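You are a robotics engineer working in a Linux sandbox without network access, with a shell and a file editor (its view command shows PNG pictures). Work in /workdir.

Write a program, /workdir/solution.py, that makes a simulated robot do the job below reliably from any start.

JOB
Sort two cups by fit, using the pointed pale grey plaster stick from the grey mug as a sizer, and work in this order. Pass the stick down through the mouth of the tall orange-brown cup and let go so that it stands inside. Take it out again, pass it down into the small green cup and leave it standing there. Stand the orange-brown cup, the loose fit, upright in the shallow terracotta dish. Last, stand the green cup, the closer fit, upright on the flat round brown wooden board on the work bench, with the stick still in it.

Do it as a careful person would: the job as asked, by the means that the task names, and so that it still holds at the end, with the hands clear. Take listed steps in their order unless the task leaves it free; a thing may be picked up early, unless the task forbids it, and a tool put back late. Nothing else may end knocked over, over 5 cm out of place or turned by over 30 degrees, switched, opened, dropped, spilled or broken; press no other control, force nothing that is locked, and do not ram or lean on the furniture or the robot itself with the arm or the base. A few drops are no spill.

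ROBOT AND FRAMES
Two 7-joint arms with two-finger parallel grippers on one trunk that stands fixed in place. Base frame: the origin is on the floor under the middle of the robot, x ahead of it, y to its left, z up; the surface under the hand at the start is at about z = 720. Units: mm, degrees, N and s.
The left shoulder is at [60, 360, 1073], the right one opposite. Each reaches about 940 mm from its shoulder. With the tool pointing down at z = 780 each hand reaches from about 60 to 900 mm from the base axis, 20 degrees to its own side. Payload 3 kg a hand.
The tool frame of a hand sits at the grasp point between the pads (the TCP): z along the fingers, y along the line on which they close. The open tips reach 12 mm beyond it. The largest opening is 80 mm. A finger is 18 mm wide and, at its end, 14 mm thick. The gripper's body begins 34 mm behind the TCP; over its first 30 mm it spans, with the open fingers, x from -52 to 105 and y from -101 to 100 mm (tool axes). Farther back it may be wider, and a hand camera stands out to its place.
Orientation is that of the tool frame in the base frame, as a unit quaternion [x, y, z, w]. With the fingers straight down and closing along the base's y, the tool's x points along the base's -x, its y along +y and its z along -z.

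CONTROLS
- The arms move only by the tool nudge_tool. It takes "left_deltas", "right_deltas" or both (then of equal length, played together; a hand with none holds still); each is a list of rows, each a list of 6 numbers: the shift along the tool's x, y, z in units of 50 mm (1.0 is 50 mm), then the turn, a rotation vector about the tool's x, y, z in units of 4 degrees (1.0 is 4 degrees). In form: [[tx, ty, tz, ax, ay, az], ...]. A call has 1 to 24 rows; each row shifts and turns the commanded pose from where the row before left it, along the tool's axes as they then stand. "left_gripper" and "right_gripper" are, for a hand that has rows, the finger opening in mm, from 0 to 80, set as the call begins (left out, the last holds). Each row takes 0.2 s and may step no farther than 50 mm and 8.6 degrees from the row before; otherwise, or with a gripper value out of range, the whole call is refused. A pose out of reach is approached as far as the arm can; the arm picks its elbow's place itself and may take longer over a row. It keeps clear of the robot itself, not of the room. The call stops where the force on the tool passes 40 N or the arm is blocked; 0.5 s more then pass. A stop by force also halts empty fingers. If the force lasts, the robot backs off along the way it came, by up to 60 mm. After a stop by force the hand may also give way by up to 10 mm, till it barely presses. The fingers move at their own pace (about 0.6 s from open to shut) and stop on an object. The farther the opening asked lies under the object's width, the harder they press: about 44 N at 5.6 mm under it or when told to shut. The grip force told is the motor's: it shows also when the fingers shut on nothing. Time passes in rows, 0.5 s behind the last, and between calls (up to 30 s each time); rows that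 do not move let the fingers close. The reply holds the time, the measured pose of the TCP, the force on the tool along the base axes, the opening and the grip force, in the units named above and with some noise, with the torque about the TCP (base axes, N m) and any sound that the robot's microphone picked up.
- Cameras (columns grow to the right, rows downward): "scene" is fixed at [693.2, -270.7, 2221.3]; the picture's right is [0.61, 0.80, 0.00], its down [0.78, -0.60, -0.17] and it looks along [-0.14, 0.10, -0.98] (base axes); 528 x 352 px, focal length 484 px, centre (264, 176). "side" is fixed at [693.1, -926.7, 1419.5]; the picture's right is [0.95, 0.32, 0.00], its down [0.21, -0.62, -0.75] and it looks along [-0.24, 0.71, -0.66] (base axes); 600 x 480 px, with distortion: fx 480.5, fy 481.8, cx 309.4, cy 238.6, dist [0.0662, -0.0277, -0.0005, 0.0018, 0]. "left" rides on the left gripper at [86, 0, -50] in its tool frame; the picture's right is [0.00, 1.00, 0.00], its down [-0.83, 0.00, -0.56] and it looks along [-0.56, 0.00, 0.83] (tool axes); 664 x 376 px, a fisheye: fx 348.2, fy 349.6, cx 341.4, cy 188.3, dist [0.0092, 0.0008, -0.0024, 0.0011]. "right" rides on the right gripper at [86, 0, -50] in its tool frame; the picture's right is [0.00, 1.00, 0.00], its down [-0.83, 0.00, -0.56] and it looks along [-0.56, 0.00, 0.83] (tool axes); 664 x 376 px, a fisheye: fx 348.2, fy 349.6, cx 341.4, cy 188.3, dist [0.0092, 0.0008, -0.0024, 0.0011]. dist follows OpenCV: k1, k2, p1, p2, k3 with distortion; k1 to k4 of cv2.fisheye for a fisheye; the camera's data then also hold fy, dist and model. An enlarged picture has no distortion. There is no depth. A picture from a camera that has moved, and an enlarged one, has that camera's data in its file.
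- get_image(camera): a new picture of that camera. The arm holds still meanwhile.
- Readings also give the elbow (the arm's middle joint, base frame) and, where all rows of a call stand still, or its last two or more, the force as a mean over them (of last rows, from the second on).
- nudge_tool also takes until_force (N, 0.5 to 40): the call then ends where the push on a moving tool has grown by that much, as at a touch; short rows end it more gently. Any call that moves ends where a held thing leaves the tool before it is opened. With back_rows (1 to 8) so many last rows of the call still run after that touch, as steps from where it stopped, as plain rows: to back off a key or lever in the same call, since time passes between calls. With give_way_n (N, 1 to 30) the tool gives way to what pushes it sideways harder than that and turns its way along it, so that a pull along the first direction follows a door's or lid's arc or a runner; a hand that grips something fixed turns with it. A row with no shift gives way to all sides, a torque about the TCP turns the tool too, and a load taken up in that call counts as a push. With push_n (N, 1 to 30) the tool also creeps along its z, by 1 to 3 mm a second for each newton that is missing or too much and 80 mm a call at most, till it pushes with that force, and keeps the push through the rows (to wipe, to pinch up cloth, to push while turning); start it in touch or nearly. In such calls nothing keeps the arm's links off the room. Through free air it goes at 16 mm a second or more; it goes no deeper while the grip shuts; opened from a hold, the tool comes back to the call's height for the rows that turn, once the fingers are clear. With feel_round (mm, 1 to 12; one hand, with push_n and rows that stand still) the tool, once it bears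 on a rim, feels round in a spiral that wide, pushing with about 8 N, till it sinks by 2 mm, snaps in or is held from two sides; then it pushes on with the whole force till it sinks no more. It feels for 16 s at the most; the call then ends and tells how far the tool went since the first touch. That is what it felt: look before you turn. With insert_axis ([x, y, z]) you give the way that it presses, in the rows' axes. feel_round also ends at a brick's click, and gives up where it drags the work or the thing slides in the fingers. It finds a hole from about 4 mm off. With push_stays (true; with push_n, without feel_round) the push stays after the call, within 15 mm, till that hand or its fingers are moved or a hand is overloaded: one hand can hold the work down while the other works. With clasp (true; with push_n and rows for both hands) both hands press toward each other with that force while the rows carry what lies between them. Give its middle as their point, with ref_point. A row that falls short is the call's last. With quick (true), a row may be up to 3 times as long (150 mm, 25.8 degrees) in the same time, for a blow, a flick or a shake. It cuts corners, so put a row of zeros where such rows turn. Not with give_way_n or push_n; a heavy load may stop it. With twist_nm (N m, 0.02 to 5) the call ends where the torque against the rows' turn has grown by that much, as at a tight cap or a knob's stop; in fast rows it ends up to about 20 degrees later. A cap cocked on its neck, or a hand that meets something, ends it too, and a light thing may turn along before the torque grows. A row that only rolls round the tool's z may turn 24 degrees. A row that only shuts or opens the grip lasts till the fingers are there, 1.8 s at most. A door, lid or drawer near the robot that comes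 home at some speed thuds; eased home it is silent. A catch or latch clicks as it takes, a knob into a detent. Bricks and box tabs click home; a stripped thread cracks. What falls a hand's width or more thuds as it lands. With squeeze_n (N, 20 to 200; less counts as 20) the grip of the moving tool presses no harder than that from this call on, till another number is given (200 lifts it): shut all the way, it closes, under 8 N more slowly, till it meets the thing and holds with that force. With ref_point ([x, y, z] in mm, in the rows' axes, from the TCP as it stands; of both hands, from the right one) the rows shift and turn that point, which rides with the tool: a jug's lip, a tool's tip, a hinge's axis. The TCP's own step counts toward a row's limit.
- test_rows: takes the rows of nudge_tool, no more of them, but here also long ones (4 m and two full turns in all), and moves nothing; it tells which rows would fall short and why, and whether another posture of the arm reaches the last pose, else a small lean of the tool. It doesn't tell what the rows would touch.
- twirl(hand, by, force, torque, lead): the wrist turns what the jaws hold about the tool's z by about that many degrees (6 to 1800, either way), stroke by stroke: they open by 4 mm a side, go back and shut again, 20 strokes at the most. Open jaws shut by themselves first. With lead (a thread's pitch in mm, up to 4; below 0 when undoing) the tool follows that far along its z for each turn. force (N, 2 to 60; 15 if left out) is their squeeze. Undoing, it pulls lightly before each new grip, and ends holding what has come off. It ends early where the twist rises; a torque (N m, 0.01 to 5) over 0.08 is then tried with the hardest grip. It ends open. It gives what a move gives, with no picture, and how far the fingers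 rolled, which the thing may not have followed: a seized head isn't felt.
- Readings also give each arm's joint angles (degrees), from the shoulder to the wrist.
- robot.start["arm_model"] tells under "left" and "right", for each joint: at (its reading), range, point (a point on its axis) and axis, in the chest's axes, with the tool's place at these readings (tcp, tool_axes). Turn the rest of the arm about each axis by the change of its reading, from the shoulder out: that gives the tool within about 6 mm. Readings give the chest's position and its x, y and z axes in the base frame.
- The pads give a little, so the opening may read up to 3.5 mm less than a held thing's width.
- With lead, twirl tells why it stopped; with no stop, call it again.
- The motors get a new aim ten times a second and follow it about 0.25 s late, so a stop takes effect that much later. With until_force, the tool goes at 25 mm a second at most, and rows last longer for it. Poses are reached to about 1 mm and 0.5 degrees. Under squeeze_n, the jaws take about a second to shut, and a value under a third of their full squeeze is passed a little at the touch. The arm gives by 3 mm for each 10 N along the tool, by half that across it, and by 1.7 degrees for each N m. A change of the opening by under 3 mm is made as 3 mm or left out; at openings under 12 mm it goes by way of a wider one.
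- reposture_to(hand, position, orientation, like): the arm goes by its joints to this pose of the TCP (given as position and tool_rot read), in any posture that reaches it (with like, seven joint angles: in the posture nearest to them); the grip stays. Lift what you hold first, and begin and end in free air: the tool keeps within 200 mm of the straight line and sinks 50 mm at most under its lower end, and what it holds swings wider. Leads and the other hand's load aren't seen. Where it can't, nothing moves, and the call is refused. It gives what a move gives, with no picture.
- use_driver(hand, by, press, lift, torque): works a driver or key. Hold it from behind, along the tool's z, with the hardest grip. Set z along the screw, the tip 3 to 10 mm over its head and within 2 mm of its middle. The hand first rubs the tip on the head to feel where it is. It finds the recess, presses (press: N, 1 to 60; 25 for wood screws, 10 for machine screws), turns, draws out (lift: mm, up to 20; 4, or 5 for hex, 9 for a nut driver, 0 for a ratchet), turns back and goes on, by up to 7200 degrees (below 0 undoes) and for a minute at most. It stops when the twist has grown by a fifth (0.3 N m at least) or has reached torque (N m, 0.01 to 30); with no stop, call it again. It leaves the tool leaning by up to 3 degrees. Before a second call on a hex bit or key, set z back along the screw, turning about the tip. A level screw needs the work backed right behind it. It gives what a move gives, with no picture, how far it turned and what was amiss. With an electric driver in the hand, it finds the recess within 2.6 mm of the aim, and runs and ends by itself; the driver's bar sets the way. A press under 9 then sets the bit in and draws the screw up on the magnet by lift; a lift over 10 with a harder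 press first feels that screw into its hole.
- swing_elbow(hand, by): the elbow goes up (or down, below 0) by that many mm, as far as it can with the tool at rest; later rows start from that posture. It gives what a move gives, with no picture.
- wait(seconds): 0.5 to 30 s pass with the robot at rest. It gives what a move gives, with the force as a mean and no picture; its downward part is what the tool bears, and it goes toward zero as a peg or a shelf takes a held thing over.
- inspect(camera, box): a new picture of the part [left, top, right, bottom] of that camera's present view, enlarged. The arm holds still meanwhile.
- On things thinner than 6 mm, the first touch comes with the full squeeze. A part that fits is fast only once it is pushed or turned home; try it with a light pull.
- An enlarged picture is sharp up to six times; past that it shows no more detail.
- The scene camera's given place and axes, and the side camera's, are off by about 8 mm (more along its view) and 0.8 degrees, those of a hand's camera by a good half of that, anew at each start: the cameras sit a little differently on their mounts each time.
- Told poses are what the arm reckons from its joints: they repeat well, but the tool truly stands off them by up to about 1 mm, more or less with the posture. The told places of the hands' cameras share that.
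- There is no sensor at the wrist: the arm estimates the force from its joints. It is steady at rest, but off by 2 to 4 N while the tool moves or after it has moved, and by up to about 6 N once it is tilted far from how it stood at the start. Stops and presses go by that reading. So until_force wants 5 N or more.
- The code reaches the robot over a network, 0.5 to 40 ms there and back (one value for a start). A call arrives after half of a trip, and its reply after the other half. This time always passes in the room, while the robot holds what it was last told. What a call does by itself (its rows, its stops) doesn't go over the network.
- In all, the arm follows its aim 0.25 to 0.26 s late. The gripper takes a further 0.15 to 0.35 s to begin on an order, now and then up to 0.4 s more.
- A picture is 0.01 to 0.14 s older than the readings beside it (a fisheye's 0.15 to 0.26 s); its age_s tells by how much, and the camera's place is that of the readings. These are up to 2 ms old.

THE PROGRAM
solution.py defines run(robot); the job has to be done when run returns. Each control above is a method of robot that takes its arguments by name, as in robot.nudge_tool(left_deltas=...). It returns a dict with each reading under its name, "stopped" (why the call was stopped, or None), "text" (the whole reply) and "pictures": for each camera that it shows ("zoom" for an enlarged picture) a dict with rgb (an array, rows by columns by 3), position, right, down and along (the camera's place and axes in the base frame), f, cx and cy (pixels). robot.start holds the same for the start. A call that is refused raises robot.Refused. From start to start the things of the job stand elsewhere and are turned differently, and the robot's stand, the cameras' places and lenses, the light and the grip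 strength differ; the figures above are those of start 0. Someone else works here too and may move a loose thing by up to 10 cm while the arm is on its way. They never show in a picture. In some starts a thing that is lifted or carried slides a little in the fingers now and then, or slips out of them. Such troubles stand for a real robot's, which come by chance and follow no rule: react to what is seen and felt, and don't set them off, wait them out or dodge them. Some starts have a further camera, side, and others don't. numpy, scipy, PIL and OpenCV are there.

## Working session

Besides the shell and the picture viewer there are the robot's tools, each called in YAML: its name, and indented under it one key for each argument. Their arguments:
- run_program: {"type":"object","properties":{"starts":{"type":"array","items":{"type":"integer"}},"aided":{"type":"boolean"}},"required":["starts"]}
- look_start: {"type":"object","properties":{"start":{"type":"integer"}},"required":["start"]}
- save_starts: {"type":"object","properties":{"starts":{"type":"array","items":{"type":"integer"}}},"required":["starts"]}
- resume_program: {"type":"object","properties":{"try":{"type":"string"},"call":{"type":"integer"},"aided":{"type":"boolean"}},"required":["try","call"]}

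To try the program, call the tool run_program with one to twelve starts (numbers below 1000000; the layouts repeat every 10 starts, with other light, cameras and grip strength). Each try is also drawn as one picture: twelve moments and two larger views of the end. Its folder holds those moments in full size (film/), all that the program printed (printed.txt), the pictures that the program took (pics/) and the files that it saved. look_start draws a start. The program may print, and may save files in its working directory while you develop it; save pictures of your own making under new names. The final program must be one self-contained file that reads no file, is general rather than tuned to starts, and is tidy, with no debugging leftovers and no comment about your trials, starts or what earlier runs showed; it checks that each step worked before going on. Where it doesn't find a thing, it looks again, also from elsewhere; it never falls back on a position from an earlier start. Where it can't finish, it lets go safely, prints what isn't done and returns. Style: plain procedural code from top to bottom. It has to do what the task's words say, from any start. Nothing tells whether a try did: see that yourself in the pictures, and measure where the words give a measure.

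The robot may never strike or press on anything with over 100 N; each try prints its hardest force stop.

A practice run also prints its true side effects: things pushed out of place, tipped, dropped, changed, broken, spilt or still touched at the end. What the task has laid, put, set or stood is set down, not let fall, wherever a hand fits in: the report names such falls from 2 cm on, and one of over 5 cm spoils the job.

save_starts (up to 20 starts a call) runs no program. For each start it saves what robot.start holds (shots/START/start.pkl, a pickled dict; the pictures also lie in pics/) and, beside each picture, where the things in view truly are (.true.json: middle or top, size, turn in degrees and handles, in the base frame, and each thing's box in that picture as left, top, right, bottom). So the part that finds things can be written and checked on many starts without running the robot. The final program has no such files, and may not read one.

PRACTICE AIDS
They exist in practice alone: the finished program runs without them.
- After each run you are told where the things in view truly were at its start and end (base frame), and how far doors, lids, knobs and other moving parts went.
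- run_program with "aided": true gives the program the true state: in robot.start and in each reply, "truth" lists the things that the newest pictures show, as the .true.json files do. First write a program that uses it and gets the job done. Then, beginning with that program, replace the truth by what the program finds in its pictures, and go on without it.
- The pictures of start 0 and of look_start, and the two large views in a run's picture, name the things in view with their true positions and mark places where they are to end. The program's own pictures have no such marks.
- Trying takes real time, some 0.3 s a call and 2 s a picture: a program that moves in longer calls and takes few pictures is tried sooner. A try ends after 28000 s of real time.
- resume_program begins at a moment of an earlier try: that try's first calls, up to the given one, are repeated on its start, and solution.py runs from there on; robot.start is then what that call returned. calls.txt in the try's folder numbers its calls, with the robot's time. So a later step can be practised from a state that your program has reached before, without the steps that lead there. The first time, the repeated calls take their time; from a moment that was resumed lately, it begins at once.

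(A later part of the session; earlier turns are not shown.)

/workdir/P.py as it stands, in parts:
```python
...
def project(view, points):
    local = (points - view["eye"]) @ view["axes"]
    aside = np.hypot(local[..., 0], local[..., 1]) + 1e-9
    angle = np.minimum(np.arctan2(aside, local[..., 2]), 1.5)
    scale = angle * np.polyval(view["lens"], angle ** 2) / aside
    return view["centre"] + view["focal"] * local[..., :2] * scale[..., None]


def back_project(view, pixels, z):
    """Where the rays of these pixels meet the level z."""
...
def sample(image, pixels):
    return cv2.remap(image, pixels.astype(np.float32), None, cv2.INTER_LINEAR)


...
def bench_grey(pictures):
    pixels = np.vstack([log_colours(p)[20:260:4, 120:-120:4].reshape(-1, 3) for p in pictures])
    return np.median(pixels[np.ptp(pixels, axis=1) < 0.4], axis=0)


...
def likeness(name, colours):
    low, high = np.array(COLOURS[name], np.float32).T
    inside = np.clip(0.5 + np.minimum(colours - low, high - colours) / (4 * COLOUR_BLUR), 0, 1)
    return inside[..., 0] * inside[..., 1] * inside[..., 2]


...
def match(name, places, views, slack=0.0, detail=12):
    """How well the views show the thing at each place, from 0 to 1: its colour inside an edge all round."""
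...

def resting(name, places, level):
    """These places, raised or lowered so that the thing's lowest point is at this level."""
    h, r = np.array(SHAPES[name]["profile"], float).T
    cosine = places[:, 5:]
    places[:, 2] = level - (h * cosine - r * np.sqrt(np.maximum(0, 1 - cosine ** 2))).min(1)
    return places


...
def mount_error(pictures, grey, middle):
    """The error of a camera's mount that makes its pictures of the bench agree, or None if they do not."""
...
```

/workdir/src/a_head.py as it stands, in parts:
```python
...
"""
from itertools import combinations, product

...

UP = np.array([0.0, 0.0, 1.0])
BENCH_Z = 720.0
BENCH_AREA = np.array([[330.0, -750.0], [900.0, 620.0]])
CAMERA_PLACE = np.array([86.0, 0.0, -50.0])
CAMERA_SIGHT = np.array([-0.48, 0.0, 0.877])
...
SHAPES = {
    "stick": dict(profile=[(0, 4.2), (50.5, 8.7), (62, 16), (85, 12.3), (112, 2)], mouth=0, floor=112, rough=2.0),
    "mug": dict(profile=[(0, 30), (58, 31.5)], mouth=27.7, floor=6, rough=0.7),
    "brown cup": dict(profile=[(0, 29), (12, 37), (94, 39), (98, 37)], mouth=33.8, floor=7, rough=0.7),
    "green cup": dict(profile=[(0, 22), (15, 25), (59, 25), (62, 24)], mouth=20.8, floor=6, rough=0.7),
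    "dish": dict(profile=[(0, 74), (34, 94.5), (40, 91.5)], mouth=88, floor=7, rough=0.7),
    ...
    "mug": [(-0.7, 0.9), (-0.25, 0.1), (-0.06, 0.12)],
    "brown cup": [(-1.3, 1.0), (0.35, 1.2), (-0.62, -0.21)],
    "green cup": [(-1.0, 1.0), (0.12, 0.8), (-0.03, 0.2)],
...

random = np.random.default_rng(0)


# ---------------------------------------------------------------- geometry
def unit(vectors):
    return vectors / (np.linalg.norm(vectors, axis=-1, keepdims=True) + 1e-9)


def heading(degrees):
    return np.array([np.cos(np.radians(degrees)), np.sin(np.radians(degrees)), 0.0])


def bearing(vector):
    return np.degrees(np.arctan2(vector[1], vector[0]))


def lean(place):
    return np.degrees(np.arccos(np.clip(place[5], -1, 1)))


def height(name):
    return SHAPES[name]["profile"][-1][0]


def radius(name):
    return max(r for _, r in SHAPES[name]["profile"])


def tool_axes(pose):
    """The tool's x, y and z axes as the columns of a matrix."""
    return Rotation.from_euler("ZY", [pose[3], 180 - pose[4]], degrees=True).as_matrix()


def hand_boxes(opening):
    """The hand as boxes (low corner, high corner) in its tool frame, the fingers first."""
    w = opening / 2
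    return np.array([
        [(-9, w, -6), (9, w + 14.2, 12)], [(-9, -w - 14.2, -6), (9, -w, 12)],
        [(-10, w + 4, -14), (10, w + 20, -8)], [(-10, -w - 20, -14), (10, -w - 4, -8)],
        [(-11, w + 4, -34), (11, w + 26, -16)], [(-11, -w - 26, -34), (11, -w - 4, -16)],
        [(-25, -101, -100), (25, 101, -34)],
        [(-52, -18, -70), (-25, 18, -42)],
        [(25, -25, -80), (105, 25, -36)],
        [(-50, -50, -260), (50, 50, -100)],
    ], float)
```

```bash
cd /workdir && python - <<'E'
s=open('src/a_head.py').read()
s=s.replace('''    "brown cup": dict(profile''','''    "mug handle": dict(profile=[(0, 6), (32, 6), (37, 3)], mouth=0, floor=0, rough=0.7),
    "brown cup": dict(profile''')
s=s.replace('''    "brown cup": [(-1.3''','''    "mug handle": [(-0.7, 0.9), (-0.25, 0.1), (-0.06, 0.12)],
    "brown cup": [(-1.3''')
s=s.replace('''        [(-25, -101, -100), (25, 101, -34)],
        [(-52, -18, -70), (-25, 18, -42)],
        [(25, -25, -80), (105, 25, -36)],
        [(-50, -50, -260), (50, 50, -100)],
''','''        [(-20, -101, -108), (20, 101, -34)],
        [(-53, -18, -82), (-20, 18, -42)],
        [(20, -10, -98), (75, 10, -68)], [(72, -22, -82), (108, 22, -45)],
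        [(-48, -48, -260), (48, 48, -108)],
''')
s=s.replace('''UP = np.array''','''STEPS = [("stick", "brown cup"), ("stick", "green cup"), ("brown cup", "dish"), ("green cup", "board")]

UP = np.array''')
s=s.replace('''CAMERA_PLACE =''','''TRAVEL_Z = 970.0
HOVER_Z = 880.0
CAMERA_PLACE =''')
s=s.replace('''
random = np''','''FOUND = 0.33

# Ways to hold a thing: how high on its axis, how far aside along the jaws' line, how deep beyond the TCP,
# the hand's pitch when the thing is upright, the opening to come with, and a cost for the less liked.
Grip = namedtuple("Grip", "at aside deep tilt opening cost")
GRIPS = {
    "stick": [Grip(89, 0, 0, 0, 38, 0), Grip(89, 0, 0, 0, 29, 1)]
    + [Grip(70, 0, 4, tilt, 48, 6) for tilt in (-60, -45, 45, 60)],
    "brown cup": [Grip(90, aside, 0, tilt, 28, abs(tilt) / 8) for aside in (-36, 36) for tilt in (0, -35, 35, -55, 55)],
    "green cup": [Grip(48, 0, 3, tilt, 68, cost) for tilt, cost in ((-63, 0), (-56, 0.3), (-72, 0.3))],
}

random = np''')
s=s.replace("from itertools","from collections import namedtuple\nfrom itertools")
s=s.replace('''def tool_axes''','''def middle(name, place):
    return place[..., :3] + 0.7 * height(name) * place[..., 3:]


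def apart(a, b):
    return np.linalg.norm(a[..., :2] - b[..., :2], axis=-1)


def surface(name, place):
    """Points all over a thing's outer wall and round its mouth."""
    heights = np.linspace(0, height(name), int(height(name) / 6) + 2)
    rings = np.c_[heights, np.interp(heights, *np.array(SHAPES[name]["profile"]).T)]
    if SHAPES[name]["mouth"]:
        rings = np.vstack([rings, [height(name), SHAPES[name]["mouth"] - 1.5]])
    across = unit(np.cross(place[3:], [0.6, 0.5, -0.6]))
    turn = np.linspace(0, 2 * np.pi, int(2.5 * radius(name)))[:, None]
    spokes = np.cos(turn) * across + np.sin(turn) * np.cross(place[3:], across)
    return np.vstack([place[:3] + h * place[3:] + r * spokes for h, r in rings])


def floor_under(bench, name, spots):
    """The level that this thing would rest on at these spots: the bench, or the floor of a larger thing."""
    level = np.full(spots.shape[:-1], BENCH_Z)
    for other, place in bench.items():
        if radius(other) > radius(name) and lean(place) < 5 and not (other == "mug" and name == "green cup"):
            level = np.where(apart(spots, place) < radius(other), np.maximum(level, place[2] + SHAPES[other]["floor"]), level)
    return level


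def stands_in(bench, name, holder):
    room, tilt = (SHAPES[holder]["mouth"], 45) if name == "stick" else (30, 5)
    return lean(bench[holder]) < 5 and lean(bench[name]) < tilt and apart(bench[name], bench[holder]) < room


def tool_axes''')
s+='''

def box_corners(boxes):
    return np.array([list(product(*box.T)) for box in boxes])
'''
open('src/a_head.py','w').write(s)

s=open('src/b_see.py').read()
s=s[:s.index('def resting')]+'''def resting(name, places, bench):
    """These places, raised or lowered so that the thing rests on what is under it."""
    h, r = np.array(SHAPES[name]["profile"], float).T
    rings = places[:, None, :3] + h[:, None] * places[:, None, 3:]
    lowest = rings[..., 2] - r * np.sqrt(np.maximum(0, 1 - places[:, 5:] ** 2))
    return places + np.outer((floor_under(bench, name, rings) - lowest).max(1), np.r_[UP, 0, 0, 0])


def guesses(name, view, bench, upright, count=5000):
    """Random places of the thing that would put it on pixels of its colour."""
    odds = (likeness(name, view["colours"]) * view["free"]).ravel().astype(float) + 1e-9
    rows, columns = np.unravel_index(random.choice(odds.size, count, p=odds / odds.sum()), view["free"].shape)
    slant = np.radians(random.choice([0] if upright else [8, 16, 30, 60, 80, 90, 100], count))
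    turn = random.uniform(0, 2 * np.pi, count)
    axes = np.c_[np.sin(slant) * np.cos(turn), np.sin(slant) * np.sin(turn), np.cos(slant)]
    places = resting(name, np.c_[np.zeros((count, 3)), axes], {})
    spots = back_project(view, np.c_[columns, rows].astype(float), middle(name, places)[:, 2] + 5)
    places[:, :2] = (spots - middle(name, places))[:, :2] + random.normal(0, radius(name) / 3, (count, 2))
    return resting(name, places, bench)


def refine(name, places, views, bench, upright, spread):
    """Improves these places by ever smaller random changes; returns the best one and its match."""
    lever = 0.7 * height(name)
    while spread > 0.2:
        trials = np.repeat(places[:, None], 30 if upright else 80, axis=1)
        shift, swing = random.normal(0, spread, (2, *trials.shape[:2], 3)) * random.random((2, *trials.shape[:2], 1))
        shift[:, 0] = swing[:, 0] = 0
        axes = trials[..., 3:] if upright else unit(trials[..., 3:] + 3 * swing / lever)
        trials = np.concatenate([middle(name, trials) + shift - lever * axes, axes], -1)
        trials = resting(name, trials.reshape(-1, 6), bench).reshape(trials.shape)
        scores = match(name, trials.reshape(-1, 6), views, 0.7 * spread, 4 if spread > 2 else 16).reshape(len(places), -1)
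        best = np.argsort(-scores.max(1))[:max(2, len(places) * 2 // 3)]
        places = trials[best, scores.argmax(1)[best]]
        spread *= 0.75 if upright else 0.82
    return places[0], match(name, places[:1], views)[0]


def search(name, views, bench, upright=True, near=None):
    """The best place for a thing in these views, anywhere on the bench or near a spot, and its match."""
    places = np.vstack([guesses(name, view, bench, upright) for view in views])
    spots = middle(name, places)[:, :2]
    keep = ((spots > BENCH_AREA[0]) & (spots < BENCH_AREA[1])).all(1)
    if near is not None:
        keep &= apart(spots, near) < 140
    places = random.permutation(places[keep])[:2000 if upright else 6000]
    if not len(places):
        return np.r_[0, 0, 0, UP], 0.0
    spread = 2 + radius(name) / 7
    return refine(name, places[np.argsort(-match(name, places, views, spread, 3))[:24]], views, bench, upright, spread)


def best_place(name, views, bench, near=None):
    """As search, for a thing that may stand, lean or lie."""
    place, score = search(name, views, bench, True, near)
    if name == "stick" or (name in GRIPS and score < 0.5):
        tipped, tipped_score = search(name, views, bench, False, near)
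        if tipped_score > score + 0.02 and lean(tipped) > 6:
            return tipped, tipped_score
    return place, score
'''
open('src/b_see.py','w').write(s)
s=open('src/c_cal.py').read().replace('middle','centre'); open('src/c_cal.py','w').write(s)
E
cat > src/d_move.py <<'E'


# ---------------------------------------------------------------- moving

def read(arm, quantity):
    return arm["reading"][arm["name"] + "_" + quantity]


def frame_of(arm):
    return np.array(read(arm, "position")), Rotation.from_quat(read(arm, "tool_rot")).as_matrix()


def note(arm, reading):
    """Takes in a reading; the yaw counts on past a half turn, as the wrist does."""
    arm["reading"] = reading
    position, axes = frame_of(arm)
    yaw = arm["pose"][3] + (bearing(axes[:, 1]) - 90 - arm["pose"][3] + 180) % 360 - 180
    arm["pose"] = np.r_[position, yaw, np.degrees(np.arctan2(axes[:, 2] @ heading(yaw), -axes[2, 2]))]


def shifted(pose, shift):
    return pose + np.r_[shift, 0, 0]


def backed(pose, distance):
    return shifted(pose, -distance * tool_axes(pose)[:, 2])


def at_least(pose, z):
    return shifted(pose, max(0, z - pose[2]) * UP)


def between(start, end, step, turn):
    count = max(np.linalg.norm(end[:3] - start[:3]) / step, np.linalg.norm(end[3:] - start[3:]) / turn, 1)
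    return np.linspace(start, end, int(np.ceil(count)) + 1)[1:]


def rows_through(arm, poses):
    position, axes = frame_of(arm)
    rows = []
    for pose in poses:
        turn = Rotation.from_matrix(axes.T @ tool_axes(pose)).as_rotvec(degrees=True)
        rows.append(np.r_[(pose[:3] - position) @ axes / 50, turn / 4].tolist())
        position, axes = pose[:3], tool_axes(pose)
    return rows


def play(arm, rows, **options):
    note(arm, arm["robot"].nudge_tool(**{arm["name"] + "_deltas": rows}, **options))
    return not arm["reading"]["stopped"]


def move(arm, pose, step=40, **options):
    """Goes straight to a pose, by so many mm a row; False if the move was stopped."""
    poses = between(arm["pose"], pose, step, min(7, 2 + step / 8))
    return all(play(arm, rows_through(arm, poses[k:k + 24]), **options) for k in range(0, len(poses), 24))


def feel(arm, pose, step=5):
    """Goes slowly to a pose and ends at a touch; False if it touched."""
    return move(arm, pose, step, until_force=6)


def high_road(start, end):
    return [at_least(start, TRAVEL_Z), at_least(end, TRAVEL_Z), end]


def travel(arm, pose):
    """Goes to a pose by way of a height that clears all things, once the other arm is out of the way."""
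    if arm["other"]["out"]:
        park(arm["other"])
    arm["out"] = True
    for stage in high_road(arm["pose"], pose):
        if abs(stage - arm["pose"]).max() > 3 and not move(arm, stage):
            return False
    return abs(pose - arm["pose"]).max() < 8


def park(arm):
    move(arm, at_least(arm["pose"], TRAVEL_Z))
    move(arm, np.array([400, 450 * arm["side"], 1100, 0, 0]))
    arm["out"] = False


def set_jaws(arm, opening):
    play(arm, [[0.0] * 6] * 3, squeeze_n=30, **{arm["name"] + "_gripper": float(np.clip(opening, 0, 80))})
    return read(arm, "gripper_width")


def reachable(arm, path):
    poses = np.vstack([between(a, b, 400, 60) for a, b in zip([arm["pose"], *path], path)])
    reply = arm["robot"].test_rows(**{arm["name"] + "_deltas": rows_through(arm, poses[:24])})
    return "fall short" not in reply["text"]


def yaw_range(arm, spot):
    """The yaws that the wrist can take over this spot."""
    outward = bearing(spot[:2] - [60, 360 * arm["side"]])
    return outward - 45 * arm["side"] + np.array([-150, 150])


# ---------------------------------------------------------------- looking

def in_base(arm, local):
    """A place that is given in the tool's frame, in the base frame."""
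    position, axes = frame_of(arm)
    return np.r_[position + axes @ local[:3], axes @ local[3:]]


def photograph(arm):
    note(arm, arm["robot"].wait(seconds=0.5))
    picture = dict(arm["robot"].get_image(camera=arm["name"])["pictures"][arm["name"]])
    position, axes = frame_of(arm)
    picture["hidden"] = [*(position + box_corners(hand_boxes(read(arm, "gripper_width"))[:6]) @ axes.T),
                         *(surface(name, in_base(arm, local)) for name, local in arm["load"].items())]
    return picture


def look(arm):
    return view_of(photograph(arm), arm["mount"], arm["grey"])


def pose_to_see(spot, distance, yaw, pitch):
    """The pose that has this spot in the free part of the hand camera's picture."""
    pose = np.array([*spot, yaw, pitch], float)
    return shifted(pose, -tool_axes(pose) @ (CAMERA_PLACE + distance * CAMERA_SIGHT))


def sweep(arm, x=620):
    """Pictures of this arm's half of the bench from high up."""
    pictures = []
    for y in (420, 120):
        travel(arm, pose_to_see([x, y * arm["side"], BENCH_Z], 430, 0, -20))
        pictures.append(photograph(arm))
    return pictures


def calibrate(arm):
    """Finds the error of the hand camera's mount; returns the views that it took."""
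    pictures = sweep(arm)
    arm["grey"] = bench_grey(pictures)
    for y in (170, 60):
        centre = np.array([580, y * arm["side"], BENCH_Z])
        for distance, turn, pitch in ((240, 0, 0), (300, -90, -10), (260, -160, -30)):
            travel(arm, pose_to_see(centre, distance, turn * arm["side"], pitch))
            pictures.append(photograph(arm))
        arm["mount"] = mount_error(pictures, arm["grey"], centre)
        if arm["mount"] is not None:
            return [view_of(picture, arm["mount"], arm["grey"]) for picture in pictures]
    raise Trouble(f"the {arm['name']} hand's pictures of the bench do not agree")


def hunt(arms, bench, name, views=()):
    """Searches the whole bench for a thing, in these views and then in new ones."""
    for x in (620, 520, 720, None):
        if views:
            place, score = best_place(name, views, bench)
            dev("hunt", name, place, score, views)  #DEV
            if score > FOUND:
                return update(bench, name, place)
        if x:
            views = [view_of(picture, arm["mount"], arm["grey"]) for arm in arms for picture in sweep(arm, x)]
    raise Trouble(f"the {name} is nowhere to be seen")


def survey(arms):
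    """Calibrates both hand cameras and finds all things of the job."""
    seen = [calibrate(arm) for arm in arms]
    bench = {}
    for name in ("board", "dish", "brown cup", "green cup", "stick"):
        hunt(arms, bench, name, seen[0][:2] + seen[1][:2])
    views = seen[0] + seen[1]
    bench["mug"], score = search("mug", views, bench, near=bench["stick"])
    dev("mug", "mug", bench["mug"], score, views)  #DEV
    handles = np.array([np.r_[bench["mug"][:3] + 44 * UP + 33 * heading(b), heading(b)] for b in range(0, 360, 5)])
    bench["mug handle"] = handles[match("mug handle", handles, views).argmax()]
    return bench


def riders(bench, name):
    """The things that go along with this one."""
    if name == "mug":
        return ["mug handle"] + ["stick"] * bool(stands_in(bench, "stick", name))
    return ["stick"] if "cup" in name and "stick" in bench and stands_in(bench, "stick", name) else []


def update(bench, name, place):
    if name in bench and apart(place, bench[name]) > 8:
        for rider in riders(bench, name):
            bench[rider] = bench[rider] + np.r_[place[:3] - bench[name][:3], 0, 0, 0]
    bench[name] = place


def in_sight(view, name, place):
    pixels = project(view, surface(name, place)[None, ::7])
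    return sample(view["free"], pixels).mean() > 0.75


def check_neighbours(bench, name, views):
    """Notes the new places of the things round this one that someone has moved."""
    for other in ("board", "dish", "brown cup", "green cup", "mug"):
        showing = [view for view in views if in_sight(view, other, bench[other])]
        if other != name and showing and apart(bench[other], bench[name]) < 250:
            before = match(other, bench[other][None], showing, 2)[0]
            if before < FOUND:
                place, score = search(other, views, bench, near=bench[other])
                dev("neighbour %.2f" % before, other, place, score, views)  #DEV
                if score > max(FOUND + 0.05, before + 0.1):
                    update(bench, other, place)


def locate(arm, bench, name):
    """Looks at a thing from two sides and notes its place; searches for it if it is not there."""
    for _ in range(4):
        spot = middle(name, bench[name])
        low, high = yaw_range(arm, spot)
        yaw = np.clip(arm["pose"][3], low, high)
        views = []
        for yaw in (yaw, yaw + 80 * np.sign((low + high) / 2 - yaw)):
            travel(arm, np.r_[spot[:2] - 15 * heading(yaw)[:2], TRAVEL_Z, yaw, 0])
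            views.append(look(arm))
        check_neighbours(bench, name, views)
        place, score = best_place(name, views, bench, near=spot)
        dev("locate", name, place, score, views)  #DEV
        if score < FOUND:
            hunt([arm, arm["other"]], bench, name)
            arm = nearest_arm(arm, [bench[name]])[0]
            continue
        update(bench, name, place)
        if apart(middle(name, place), spot) < 60:
            return
    raise Trouble(f"the {name} cannot be made out")


def nearest_arm(arm, spots):
    """Both arms, the one first that reaches these spots with more ease; the arm at work is preferred."""
    return sorted([arm, arm["other"]],
                  key=lambda a: max(apart(spot, np.array([60, 360 * a["side"]])) for spot in spots) - 150 * a["out"])


def confirm(bench, name, view):
    """Takes a last look at a thing from close by; returns how far off its known place it is, or None if unseen."""
    known = bench[name]
    if lean(known) > 5:
        score = match(name, known[None], [view], 3)[0]
        dev("confirm tipped", name, known, score, [view])  #DEV
        return 0.0 if score > FOUND else None
    place, score = refine(name, known[None], [view], bench, True, 2.5)
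    if score < FOUND + 0.12:
        place, score = max((place, score), search(name, [view], bench, near=known), key=lambda found: found[1])
    dev("confirm", name, place, score, [view])  #DEV
    if score < FOUND:
        return None
    update(bench, name, place)
    return apart(place, known)
E
cat > src/e_plan.py <<'E'


# ---------------------------------------------------------------- planning

def obstacles(bench, without):
    return np.vstack([surface(name, place) for name, place in bench.items() if name not in without])


def clearance(pose, opening, points, bench):
    """The least gap between the hand in this pose and these points or the ground."""
    boxes, axes = hand_boxes(opening), tool_axes(pose)
    local = (points[apart(points, pose) < 300] - pose[:3]) @ axes
    beyond = np.maximum(0, np.maximum(boxes[:, None, 0] - local, local - boxes[:, None, 1]))
    corners = pose[:3] + box_corners(boxes) @ axes.T
    flat = {name: bench[name] for name in ("board", "dish")}
    return min(np.sqrt((beyond ** 2).sum(-1).min(initial=1e4)), (corners[..., 2] - floor_under(flat, "stick", corners)).min())


def holding_pose(place, grip, yaw, pitch):
    pose = np.r_[place[:3] + grip.at * place[3:], yaw, pitch]
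    return shifted(pose, tool_axes(pose) @ [0, grip.aside, -grip.deep])


def attitudes(arm, place, grip):
    """The yaws and pitches from which this grip meets a thing at this place."""
    low, high = yaw_range(arm, place)
    if lean(place) < 5:
        return [(yaw, grip.tilt) for yaw in np.arange(low - 30, high + 30, 15)]
    turns = [(bearing(place[3:]) + 180 * k, grip.tilt + lean(place) * (1 if k % 2 else -1)) for k in range(-3, 4)]
    return [(yaw, pitch) for yaw, pitch in turns if low - 30 < yaw < high + 30 and abs(pitch) < 80]


def ways(arm, bench, place, grips, points, yaw_before):
    """The grips and poses in which the hand fits round a thing at this place, the roomiest and handiest first."""
    options = []
    for grip in grips:
        for yaw, pitch in attitudes(arm, place, grip):
            pose = holding_pose(place, grip, yaw, pitch)
            room = clearance(pose, grip.opening, points, bench)
            if room > 0.5:
                room = min(room, *(clearance(backed(pose, d), grip.opening, points, bench) for d in (12, 30, 60)))
            if room > 0.5:
                cost = grip.cost + abs(yaw - yaw_before) / 150 - 1.5 * np.log(min(room, 12)) - 2 * tool_axes(pose)[0, 2]
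                options.append((cost, grip, pose))
    return [option[1:] for option in sorted(options, key=lambda option: option[0])]


def way_in(pose):
    """From the hover to the thing."""
    return [at_least(backed(pose, 60), HOVER_Z), backed(pose, 60), pose]


def way_over(bench, name, grip, start, end):
    """From a pose that holds a thing, up and over the other things to above another pose."""
    others = [other for other in bench if other not in (name, *riders(bench, name))]
    track = between(start, end, 15, 15)
    tops = [surface(other, bench[other])[:, 2].max() for other in others
            if apart(track, middle(other, bench[other])).min() < radius(other) + radius(name) + abs(grip.aside) + 15]
    z = max([BENCH_Z + 10, *tops]) + 18 + grip.at
    points = obstacles(bench, (name, *riders(bench, name)))
    while min(clearance(at_least(pose, z), grip.opening, points, bench) for pose in track) < 8 and z < TRAVEL_Z:
        z += 15
    return [at_least(start, z), at_least(end, z)]


def plan_set_down(arm, bench, name, grip, start, goal, lead=()):
    """A pose in reach for standing a held thing at the goal, or None."""
    narrow = grip._replace(opening=29) if grip.at == GRIPS["stick"][0].at else grip
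    for _, pose in ways(arm, bench, goal, [narrow], obstacles(bench, (name, *riders(bench, name))), start[3])[:14]:
        if reachable(arm, [*lead, *way_over(bench, name, grip, start, pose), pose, backed(pose, 60)]):
            return pose
    return None


def plan(arm, bench, name, goal):
    """A grip and a pose to take a thing in, such that this arm can stand it at the goal, or None."""
    inside = riders(bench, name)
    upright = {rider: np.r_[bench[name][:3] + SHAPES[name]["floor"] * UP, UP] for rider in inside}
    points = obstacles({**bench, **upright}, ["stick"] if name == "stick" else [])
    failures = 0
    for grip, pose in ways(arm, bench, bench[name], GRIPS[name], points, arm["pose"][3])[:40]:
        lead = [*high_road(arm["pose"], way_in(pose)[0])[:2], *way_in(pose)[1:]]
        if reachable(arm, lead):
            if plan_set_down(arm, bench, name, grip, pose, goal, lead) is not None:
                return grip, pose
            failures += 1
            if failures > 5:
                break
    return None
E
cat > src/f_job.py <<'E'


# ---------------------------------------------------------------- handling

def goal_in(bench, holder):
    return np.r_[bench[holder][:3] + SHAPES[holder]["floor"] * UP, UP]


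def withdraw(arm):
    move(arm, backed(arm["pose"], 20), 6)
    move(arm, backed(arm["pose"], 45), 15)
    move(arm, at_least(arm["pose"], HOVER_Z), 25)


def take(arm, bench, name, grip, pose):
    """Grips a thing, going by a last look at it; True if it is in the hand."""
    if not travel(arm, way_in(pose)[0]):
        return False
    set_jaws(arm, grip.opening)
    view = look(arm)
    check_neighbours(bench, name, [view])
    holder = ["brown cup"] if name == "stick" and stands_in(bench, name, "brown cup") else []
    if not all(off is not None and off < 6 for off in [confirm(bench, thing, view) for thing in (*holder, name)]):
        return False
    pose = holding_pose(bench[name], grip, *pose[3:])
    if holder:
        # The fingers have little room in the cup's mouth, so they keep toward its middle.
        toward = (bench["brown cup"][:3] - pose[:3]) @ tool_axes(pose)
        pose = shifted(pose, tool_axes(pose) @ np.clip(toward, [-3, -1, 0], [3, 1, 0]))
    arrived = move(arm, backed(pose, 60), 15) and feel(arm, backed(pose, 38)) and move(arm, backed(pose, 38)) and feel(arm, pose)
    dev("take", name, arrived, grip, pose, arm)  #DEV
    if arrived:
        width = set_jaws(arm, 0)
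        dev("shut", name, width, arm)  #DEV
        if WIDTHS[name][0] < width < WIDTHS[name][1]:
            position, axes = frame_of(arm)
            arm["width"] = width
            arm["load"] = {thing: np.r_[(bench[thing][:3] - position) @ axes, bench[thing][3:] @ axes]
                           for thing in (name, *riders(bench, name))}
            return True
        set_jaws(arm, grip.opening)
    withdraw(arm)
    return False


def still_held(arm):
    return abs(read(arm, "gripper_width") - arm["width"]) < 3


def carry(arm, path):
    """Takes the load along a path; False if it got stuck or slipped out."""
    for pose in path:
        if not (move(arm, pose, 18) and still_held(arm)):
            dev("carry failed", arm)  #DEV
            return False
    return True


def lower(arm, name, pose):
    """Lowers the load till it stands; False if it met something else on the way, or nothing."""
    load = arm["load"][name]
    if feel(arm, shifted(pose, 12 * UP)) and still_held(arm):
        move(arm, shifted(pose, 12 * UP))
        feel(arm, shifted(pose, -8 * UP), 1.5)
    dev("lower", name, pose, arm)  #DEV
    return still_held(arm) and -7 < arm["pose"][2] - pose[2] < (8 if name == "stick" else 14)


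def let_go(arm, bench, opening):
    for thing, local in arm["load"].items():
        bench[thing] = np.r_[in_base(arm, local)[:3], UP]
    arm["load"] = {}
    set_jaws(arm, opening)
    note(arm, arm["robot"].wait(seconds=0.5))
    withdraw(arm)


def bring(arm, bench, name, grip, holder, goal):
    """Carries the held thing to its holder, or else to the goal, and lowers it there; True once it stands."""
    for _ in range(5):
        goal = goal_in(bench, holder) if holder else goal
        pose = plan_set_down(arm, bench, name, grip, arm["pose"], goal)
        if pose is None or not carry(arm, way_over(bench, name, grip, arm["pose"], pose)):
            return False
        if holder:
            off = confirm(bench, holder, look(arm))
            if off is None and carry(arm, [shifted(arm["pose"], 130 * UP)]):
                off = confirm(bench, holder, look(arm))
                off = off if off is None else np.inf
            if off is None:
                return False
            if off > 8:
                continue
            goal = goal_in(bench, holder)
        pose = holding_pose(goal, grip, *pose[3:])
        if not carry(arm, [at_least(pose, arm["pose"][2])]):
            return False
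        if lower(arm, name, pose):
            return True
        if not still_held(arm):
            return False
    return False


def transfer(arm, bench, name, holder, goal, grip, pose):
    """Moves a thing to its holder or goal; True if it was set down there."""
    origin = np.r_[bench[name][:3], UP]
    if not take(arm, bench, name, grip, pose):
        return False
    arrived = bring(arm, bench, name, grip, holder, goal)
    if not arrived and still_held(arm):
        bring(arm, bench, name, grip, None, origin)
    let_go(arm, bench, arm["width"] + 4.5 if grip.at == GRIPS["stick"][0].at else grip.opening)
    return arrived


def advance(arm, bench, name, holder):
    """Makes one move toward standing a thing in its holder; returns the arm that it used and where the thing went."""
    for target in [holder] + (["mug"] if name == "stick" else []):
        goal = goal_in(bench, target)
        for candidate in nearest_arm(arm, [bench[name], goal]):
            if candidate["other"]["out"]:
                park(candidate["other"])
            found = plan(candidate, bench, name, goal)
            dev("plan", name, target, candidate["name"], found)  #DEV
            if found:
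                return candidate, target if transfer(candidate, bench, name, target, goal, *found) else None
    raise Trouble(f"there is no way to take the {name} to the {holder}")


def unfinished(bench, placed, sized):
    return [(name, holder) for name, holder in STEPS[1 if sized else 0:]
            if placed.get(name) != holder or not stands_in(bench, name, holder)]


def run(robot):
    right, left = [dict(robot=robot, name=name, side=side, pose=np.zeros(5), out=True, load={})
                   for name, side in (("right", -1), ("left", 1))]
    right["other"], left["other"] = left, right
    for arm in (right, left):
        note(arm, robot.start)
    try:
        bench = survey([left, right])
        placed, sized, arm, seen = {}, False, right, None
        for _ in range(24):
            pending = unfinished(bench, placed, sized)
            if not pending:
                break
            name, holder = pending[0]
            if seen != name:
                arm = nearest_arm(arm, [bench[name], bench[holder]])[0]
                locate(arm, bench, name)
            arm, placed[name] = advance(arm, bench, name, holder)
            locate(arm, bench, name)
            if name == "green cup":
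                locate(arm, bench, "stick")
            seen = name
            sized = sized or STEPS[0] not in unfinished(bench, placed, sized)
    except Trouble as trouble:
        print(trouble)
    for arm in (right, left):
        park(arm)
E
python - <<'E'
s=open('/workdir/src/a_head.py').read()
s=s.replace('''
random = np.random.default_rng(0)
''','''WIDTHS = {"stick": (19, 38), "brown cup": (3, 12), "green cup": (43, 54)}

random = np.random.default_rng(0)


class Trouble(Exception):
    """The job cannot go on."""
''')
open('/workdir/src/a_head.py','w').write(s)
E
cat > src/z_dev.py <<'E'


import pickle, time
np.set_printoptions(suppress=True, linewidth=200, precision=1)
_LOG = []; _PICS = []; _TRUTH = {}; _T = [0]
_NM = {'plaster stopper':'stick','brown bisque cup':'brown cup','green cup':'green cup','terracotta dish':'dish','round bat':'board','grey mug':'mug'}
_view_of = view_of
def view_of(picture, mount, grey):
    v = _view_of(picture, mount, grey); v['id'] = picture.get('id'); v['mount'] = mount; v['grey'] = grey; return v
_photograph = photograph
def photograph(arm):
    p = _photograph(arm); p['id'] = len(_PICS); p['truth'] = dict(_TRUTH)
    q = dict(p); q['hidden'] = [h[::max(1, len(h) // 300)].astype(np.float32) for h in p['hidden']]; _PICS.append(q); return p
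def dev(tag, *a):
    out = [f'{_T[0]:.0f}s c{_Robot.n}', tag]
    if a and isinstance(a[-1], list) and a[-1] and isinstance(a[-1][0], dict):
        name, place, score, views = a
        _LOG.append(dict(tag=tag, name=name, place=place, score=score, views=[(v['id'], v['mount'], v['grey']) for v in views], bench={k: v.copy() for k, v in _B.items()}))
        out += [f'#{len(_LOG)-1}', name, place[:3].round(1), f'lean {lean(place):.0f}@{bearing(place[3:]):.0f}' if lean(place) > 1 else '', f'{score:.2f}']
        t = _TRUTH.get(name)
        if t: out += ['err', (place[:3] + place[3:] * height(name) / 2 - t['centre'] + [19 * (name == 'mug'), 0, 0]).round(1), f"tilt {t.get('tilt')}" if t.get('tilt') else '']
    else:
        for x in a:
            if isinstance(x, dict): out += [x['name'], x['pose'].round(1), 'w', read(x, 'gripper_width'), read(x, 'grip_force'), 'F', read(x, 'contact_force'), (x['reading']['stopped'] or '')[-150:][:70]]
            elif isinstance(x, Grip): out.append(tuple(x))
            elif isinstance(x, tuple): out += [tuple(x[0]), x[1]]
            else: out.append(x)
    print(*out, flush=True)
_B = {}
_update = update
def update(bench, name, place):
    global _B
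    _B = bench; return _update(bench, name, place)
class _Robot:
    n = 0
    def __init__(s, r): s.r = r; s.start = r.start; s.Refused = r.Refused
    def __getattr__(s, k):
        def f(**kw):
            x = getattr(s.r, k)(**kw); _Robot.n += 1; _T[0] = x.get('time_s', _T[0])
            if k == 'get_image':
                _TRUTH.clear()
                for t in x.get('truth', []):
                    if t['name'] in _NM: _TRUTH[_NM[t['name']]] = t
            return x
        return f
_run = run
def run(robot):
    import sys, io
    real = sys.stdout; sys.stdout = open('dev.txt', 'w')
    try: _run(_Robot(robot))
    finally:
        sys.stdout.close(); sys.stdout = real
        print(*open('dev.txt').readlines()[-1:], end='')
        for p in _PICS: p['rgb'] = cv2.imencode('.png', p['rgb'])[1] if p['rgb'].ndim == 3 else p['rgb']
        pickle.dump((_LOG, _PICS), open('log.pkl', 'wb'))
E
cat > build.sh <<'E'
#!/bin/bash
cd /workdir
cat src/a_head.py src/b_see.py src/c_cal.py src/d_move.py src/e_plan.py src/f_job.py > full.py
grep -v '#DEV' full.py > P.py
if [ "$1" = final ]; then cp P.py solution.py; else cat full.py src/z_dev.py $1 > solution.py; fi
python -c "import solution"
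E
chmod +x build.sh; ./build.sh
```

```text
(no output)
```

run_program:
  starts: [20,22]
  aided: true

```text
start 20: the program ran to its end; ended at 263 s after 206 calls; force stops 0; side effects: none; picture: runs/016_start20/film.png
truly, at the start (base frame, mm): plaster stopper middle [530.0, -100.0, 782.0], turned -90.0 degrees; brown bisque cup middle [483.0, -214.0, 769.0], turned -173.0 degrees; green cup middle [431.0, -9.0, 751.0], turned -175.0 degrees; terracotta dish middle [563.0, -469.0, 740.0], turned 7.0 degrees; round bat middle [573.0, 216.0, 724.0], turned 97.0 degrees; rubber kidney rib middle [729.0, -332.0, 723.0], turned -110.0 degrees; wooden modeling stick middle [695.0, -490.0, 724.0], turned -85.0 degrees; grey mug middle [549.0, -100.0, 749.0], turned 0.0 degrees; wooden rib middle [723.0, -199.0, 723.0], turned -78.0 degrees; banding wheel head middle [830.0, -520.0, 796.0], turned to -0.0 degrees (shut 0.0, open 360.0)
truly, at the end (base frame, mm): plaster stopper middle [578.0, 216.0, 792.0], turned -92.0 degrees; brown bisque cup middle [562.0, -470.0, 776.0], turned -174.0 degrees; green cup middle [571.0, 215.0, 760.0], turned -176.0 degrees; terracotta dish middle [563.0, -469.0, 740.0], turned 7.0 degrees; round bat middle [573.0, 216.0, 724.0], turned 97.0 degrees
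truly, parts that move: banding wheel head turns from 0 (shut) to 360 (open) degrees: -0 at the start, -0 to -0 on the way, -0 at the end; wheel speed knob turns from 0 (shut) to 200 (open) degrees: 0 at the start, 0 to 0 on the way, 0 at the end; wheel direction switch turns from 14 (shut) to -14 (open) degrees: 14 at the start, 14 to 14 on the way, 14 at the end; wheel power switch turns from 14 (shut) to -14 (open) degrees: 14 at the start, 14 to 14 on the way, 14 at the end; mister trigger turns from 0 (shut) to 20 (open) degrees: -0 at the start, -0 to -0 on the way, -0 at the end
257s c202 locate #22 stick [571.7 208.5 735.6] lean 8@41 0.69 err [-0.1 -2.  -1. ] tilt 8

start 22: the program ran to its end; ended at 282 s after 210 calls; force stops 0; side effects: none; picture: runs/016_start22/film.png
truly, at the start (base frame, mm): plaster stopper middle [630.0, -100.0, 782.0], turned -90.0 degrees; brown bisque cup middle [572.0, -296.0, 769.0], turned -82.0 degrees; green cup middle [642.0, -17.0, 751.0], turned 141.0 degrees; terracotta dish middle [632.0, -578.0, 740.0], turned 8.0 degrees; round bat middle [607.0, 241.0, 724.0], turned -33.0 degrees; grey mug middle [649.0, -100.0, 749.0], turned 0.0 degrees; throwing sponge middle [830.0, -90.0, 732.0]; water pail middle [878.0, 308.0, 907.0], turned -90.0 degrees; wooden rib middle [823.0, -199.0, 723.0], turned -78.0 degrees; small porcelain lump middle [950.0, 51.0, 750.0]
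truly, at the end (base frame, mm): plaster stopper middle [608.0, 247.0, 792.0], turned -66.0 degrees; brown bisque cup middle [634.0, -578.0, 776.0], turned -79.0 degrees; green cup middle [606.0, 241.0, 760.0], turned 172.0 degrees; terracotta dish middle [632.0, -578.0, 740.0], turned 8.0 degrees; round bat middle [607.0, 241.0, 724.0], turned -33.0 degrees
truly, parts that move: wheel speed knob turns from 0 (shut) to 200 (open) degrees: 0 at the start, 0 to 0 on the way, 0 at the end; wheel direction switch turns from 14 (shut) to -14 (open) degrees: 14 at the start, 14 to 14 on the way, 14 at the end; wheel power switch turns from 14 (shut) to -14 (open) degrees: 14 at the start, 14 to 14 on the way, 14 at the end; banding wheel head turns from 0 (shut) to 360 (open) degrees: -0 at the start, -0 to -0 on the way, -0 at the end; mister trigger turns from 0 (shut) to 20 (open) degrees: -0 at the start, -0 to -0 on the way, -0 at the end
273s c206 locate #22 stick [605.7 237.1 735.8] lean 10@82 0.69 err [-0.9  0.  -1.2] tilt 10
```

```bash
cd /workdir; cat runs/016_start20/dev.txt | cut -c1-200
```

```text
cal 996 [ 2.  -4.  -8.1 -0.  -0.3 -0.2] 0.17
cal 975 [-9.1 -4.6  1.8  0.1  0.3  0.2] 0.17
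54s c44 hunt #0 board [572.9 215.8 720. ]  0.62 err [-0.1 -0.2  0.5] 
54s c44 hunt #1 dish [ 563.  -468.2  720. ]  0.64 err [0.  0.8 0. ] 
54s c44 hunt #2 brown cup [ 483.3 -213.4  720. ]  0.67 err [0.3 0.6 0. ] 
54s c44 hunt #3 green cup [430.6  -8.8 720. ]  0.63 err [-0.4  0.2  0. ] 
54s c44 hunt #4 stick [529.5 -99.9 720. ]  0.59 err [-0.5  0.1 -6. ] 
54s c44 mug #5 mug [529.3 -99.5 720. ]  0.45 err [-0.7  0.5  0. ] 
70s c51 locate #6 stick [ 529.2 -100.1  726. ]  0.64 err [-0.8 -0.1  0. ] 
70s c53 plan stick brown cup right (89, 0, 0, 0, 38, 0) [ 529.2 -100.1  815.    74.     0. ]
77s c58 confirm #7 stick [529.6 -99.  726. ]  0.62 err [-0.4  1.   0. ] 
82s c62 take stick True (89, 0, 0, 0, 38, 0) [529.6 -99.  815.   74.    0. ] right [529.1 -99.2 815.4  74.    0.3] w 38.0 0.1 F [0.6, 0.6, 1.7] 
84s c63 shut stick 25.5 right [529.2 -99.2 815.3  74.    0.3] w 25.5 26.5 F [0.7, 0.7, 1.6] 
89s c68 confirm #8 brown cup [ 482.7 -213.7  720. ]  0.65 err [-0.3  0.3  0. ] 
97s c72 lower stick [ 482.7 -213.7  816.    79.1    0. ] right [ 482.4 -213.7  816.2   78.9   -0. ] w 25.5 26.8 F [0.1, -2.0, 2.6] ow 10 (right hand): the force on the tool changed by as much as was a
110s c84 locate #9 stick [ 483.1 -213.6  727. ]  0.62 err [0.1 1.4 0. ] 
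110s c86 plan stick green cup right (89, 0, 0, 0, 29, 1) [ 483.1 -213.6  816.     4.1    0. ]
116s c91 confirm #10 brown cup [ 482.7 -212.9  720. ]  0.65 err [-0.3  1.1  0. ] 
116s c91 confirm #11 stick [ 483.2 -213.   727. ]  0.55 err [0.2 2.  0. ] 
121s c95 take stick True (89, 0, 0, 0, 29, 1) [ 482.7 -212.9  816.     4.1    0. ] right [ 482.8 -212.5  816.4    4.2   -0.1] w 30.4 0.0 F [1.7, -1.0, 2.7] 
123s c96 shut stick 25.5 right [ 482.8 -212.5  816.3    4.2   -0.1] w 25.5 27.6 F [1.7, -0.9, 2.5] 
129s c101 confirm #12 green cup [430.6  -8.4 720. ]  0.61 err [-0.4  0.6  0. ] 
138s c105 lower stick [430.6  -8.4 815.   -1.5   0. ] right [431.6  -7.5 816.1  -1.7   0.1] w 25.5 27.0 F [2.2, 1.6, 2.6] ow 12 (right hand): the force on the tool changed by as much as was as
151s c117 locate #13 stick [430.   -9.8 726. ]  0.68 err [ 0.   0.2 -1. ] 
159s c123 locate #14 brown cup [ 482.6 -213.3  720. ]  0.68 err [-0.4  0.7  0. ] 
159s c125 plan brown cup dish right (90, -36, 0, 0, 28, 0.0) [ 485.2 -249.2  810.     4.1    0. ]
166s c130 confirm #15 brown cup [ 482.7 -213.2  720. ]  0.64 err [-0.3  0.8  0. ] 
172s c134 take brown cup True (90, -36, 0, 0, 28, 0.0) [ 485.3 -249.1  810.     4.1    0. ] right [ 485.6 -249.1  809.8    3.9    0.3] w 29.6 0.0 F [0.4, 1.4, 1.7] 
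174s c135 shut brown cup 7.3 right [ 485.5 -249.   810.     4.     0.2] w 7.3 27.1 F [-0.8, 3.0, 2.3] 
180s c140 confirm #16 dish [ 562.7 -468.2  720. ]  0.59 err [-0.3  0.8  0. ] 
186s c144 lower brown cup [ 564.5 -504.1  817.     2.9    0. ] right [ 563.9 -504.4  817.6    2.6    0. ] w 7.0 27.0 F [1.0, -1.6, -0.8] ow 11 (right hand): the force on the tool changed by as much as
199s c156 locate #17 brown cup [ 561.9 -468.9  727. ]  0.51 err [-0.1  1.1  0. ] 
211s c164 locate #18 green cup [431.  -9. 720.]  0.54 err [-0.  0.  0.] 
211s c166 plan green cup board left (48, 0, 3, -63, 68, 0) [ 428.4   -9.7  769.4 -164.8  -63. ]
219s c171 confirm #19 green cup [431.1  -8.8 720. ]  0.53 err [0.1 0.2 0. ] 
225s c175 take green cup True (48, 0, 3, -63, 68, 0) [ 428.5   -9.5  769.4 -164.8  -63. ] left [ 428.4   -9.4  769.4 -164.5  -63.4] w 68.1 0.1 F [-0.8, 0.4, -0.7] 
226s c176 shut green cup 48.1 left [ 428.3   -9.5  769.4 -164.6  -63.4] w 48.1 26.9 F [-1.1, 0.0, -1.8] 
232s c181 confirm #20 board [571.  215.8 720. ]  0.47 err [-2.  -0.2  0.5] 
237s c185 lower green cup [ 568.4  215.2  778.4 -165.7  -63. ] left [ 568.   214.9  778.3 -165.8  -63.3] w 48.1 27.3 F [0.0, -1.6, -1.3] row 11 (left hand): the force on the tool changed by as much as
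252s c197 locate #21 green cup [570.4 215.2 729. ]  0.52 err [-0.6  0.2  0. ] 
257s c202 locate #22 stick [571.7 208.5 735.6] lean 8@41 0.69 err [-0.1 -2.  -1. ] tilt 8
```

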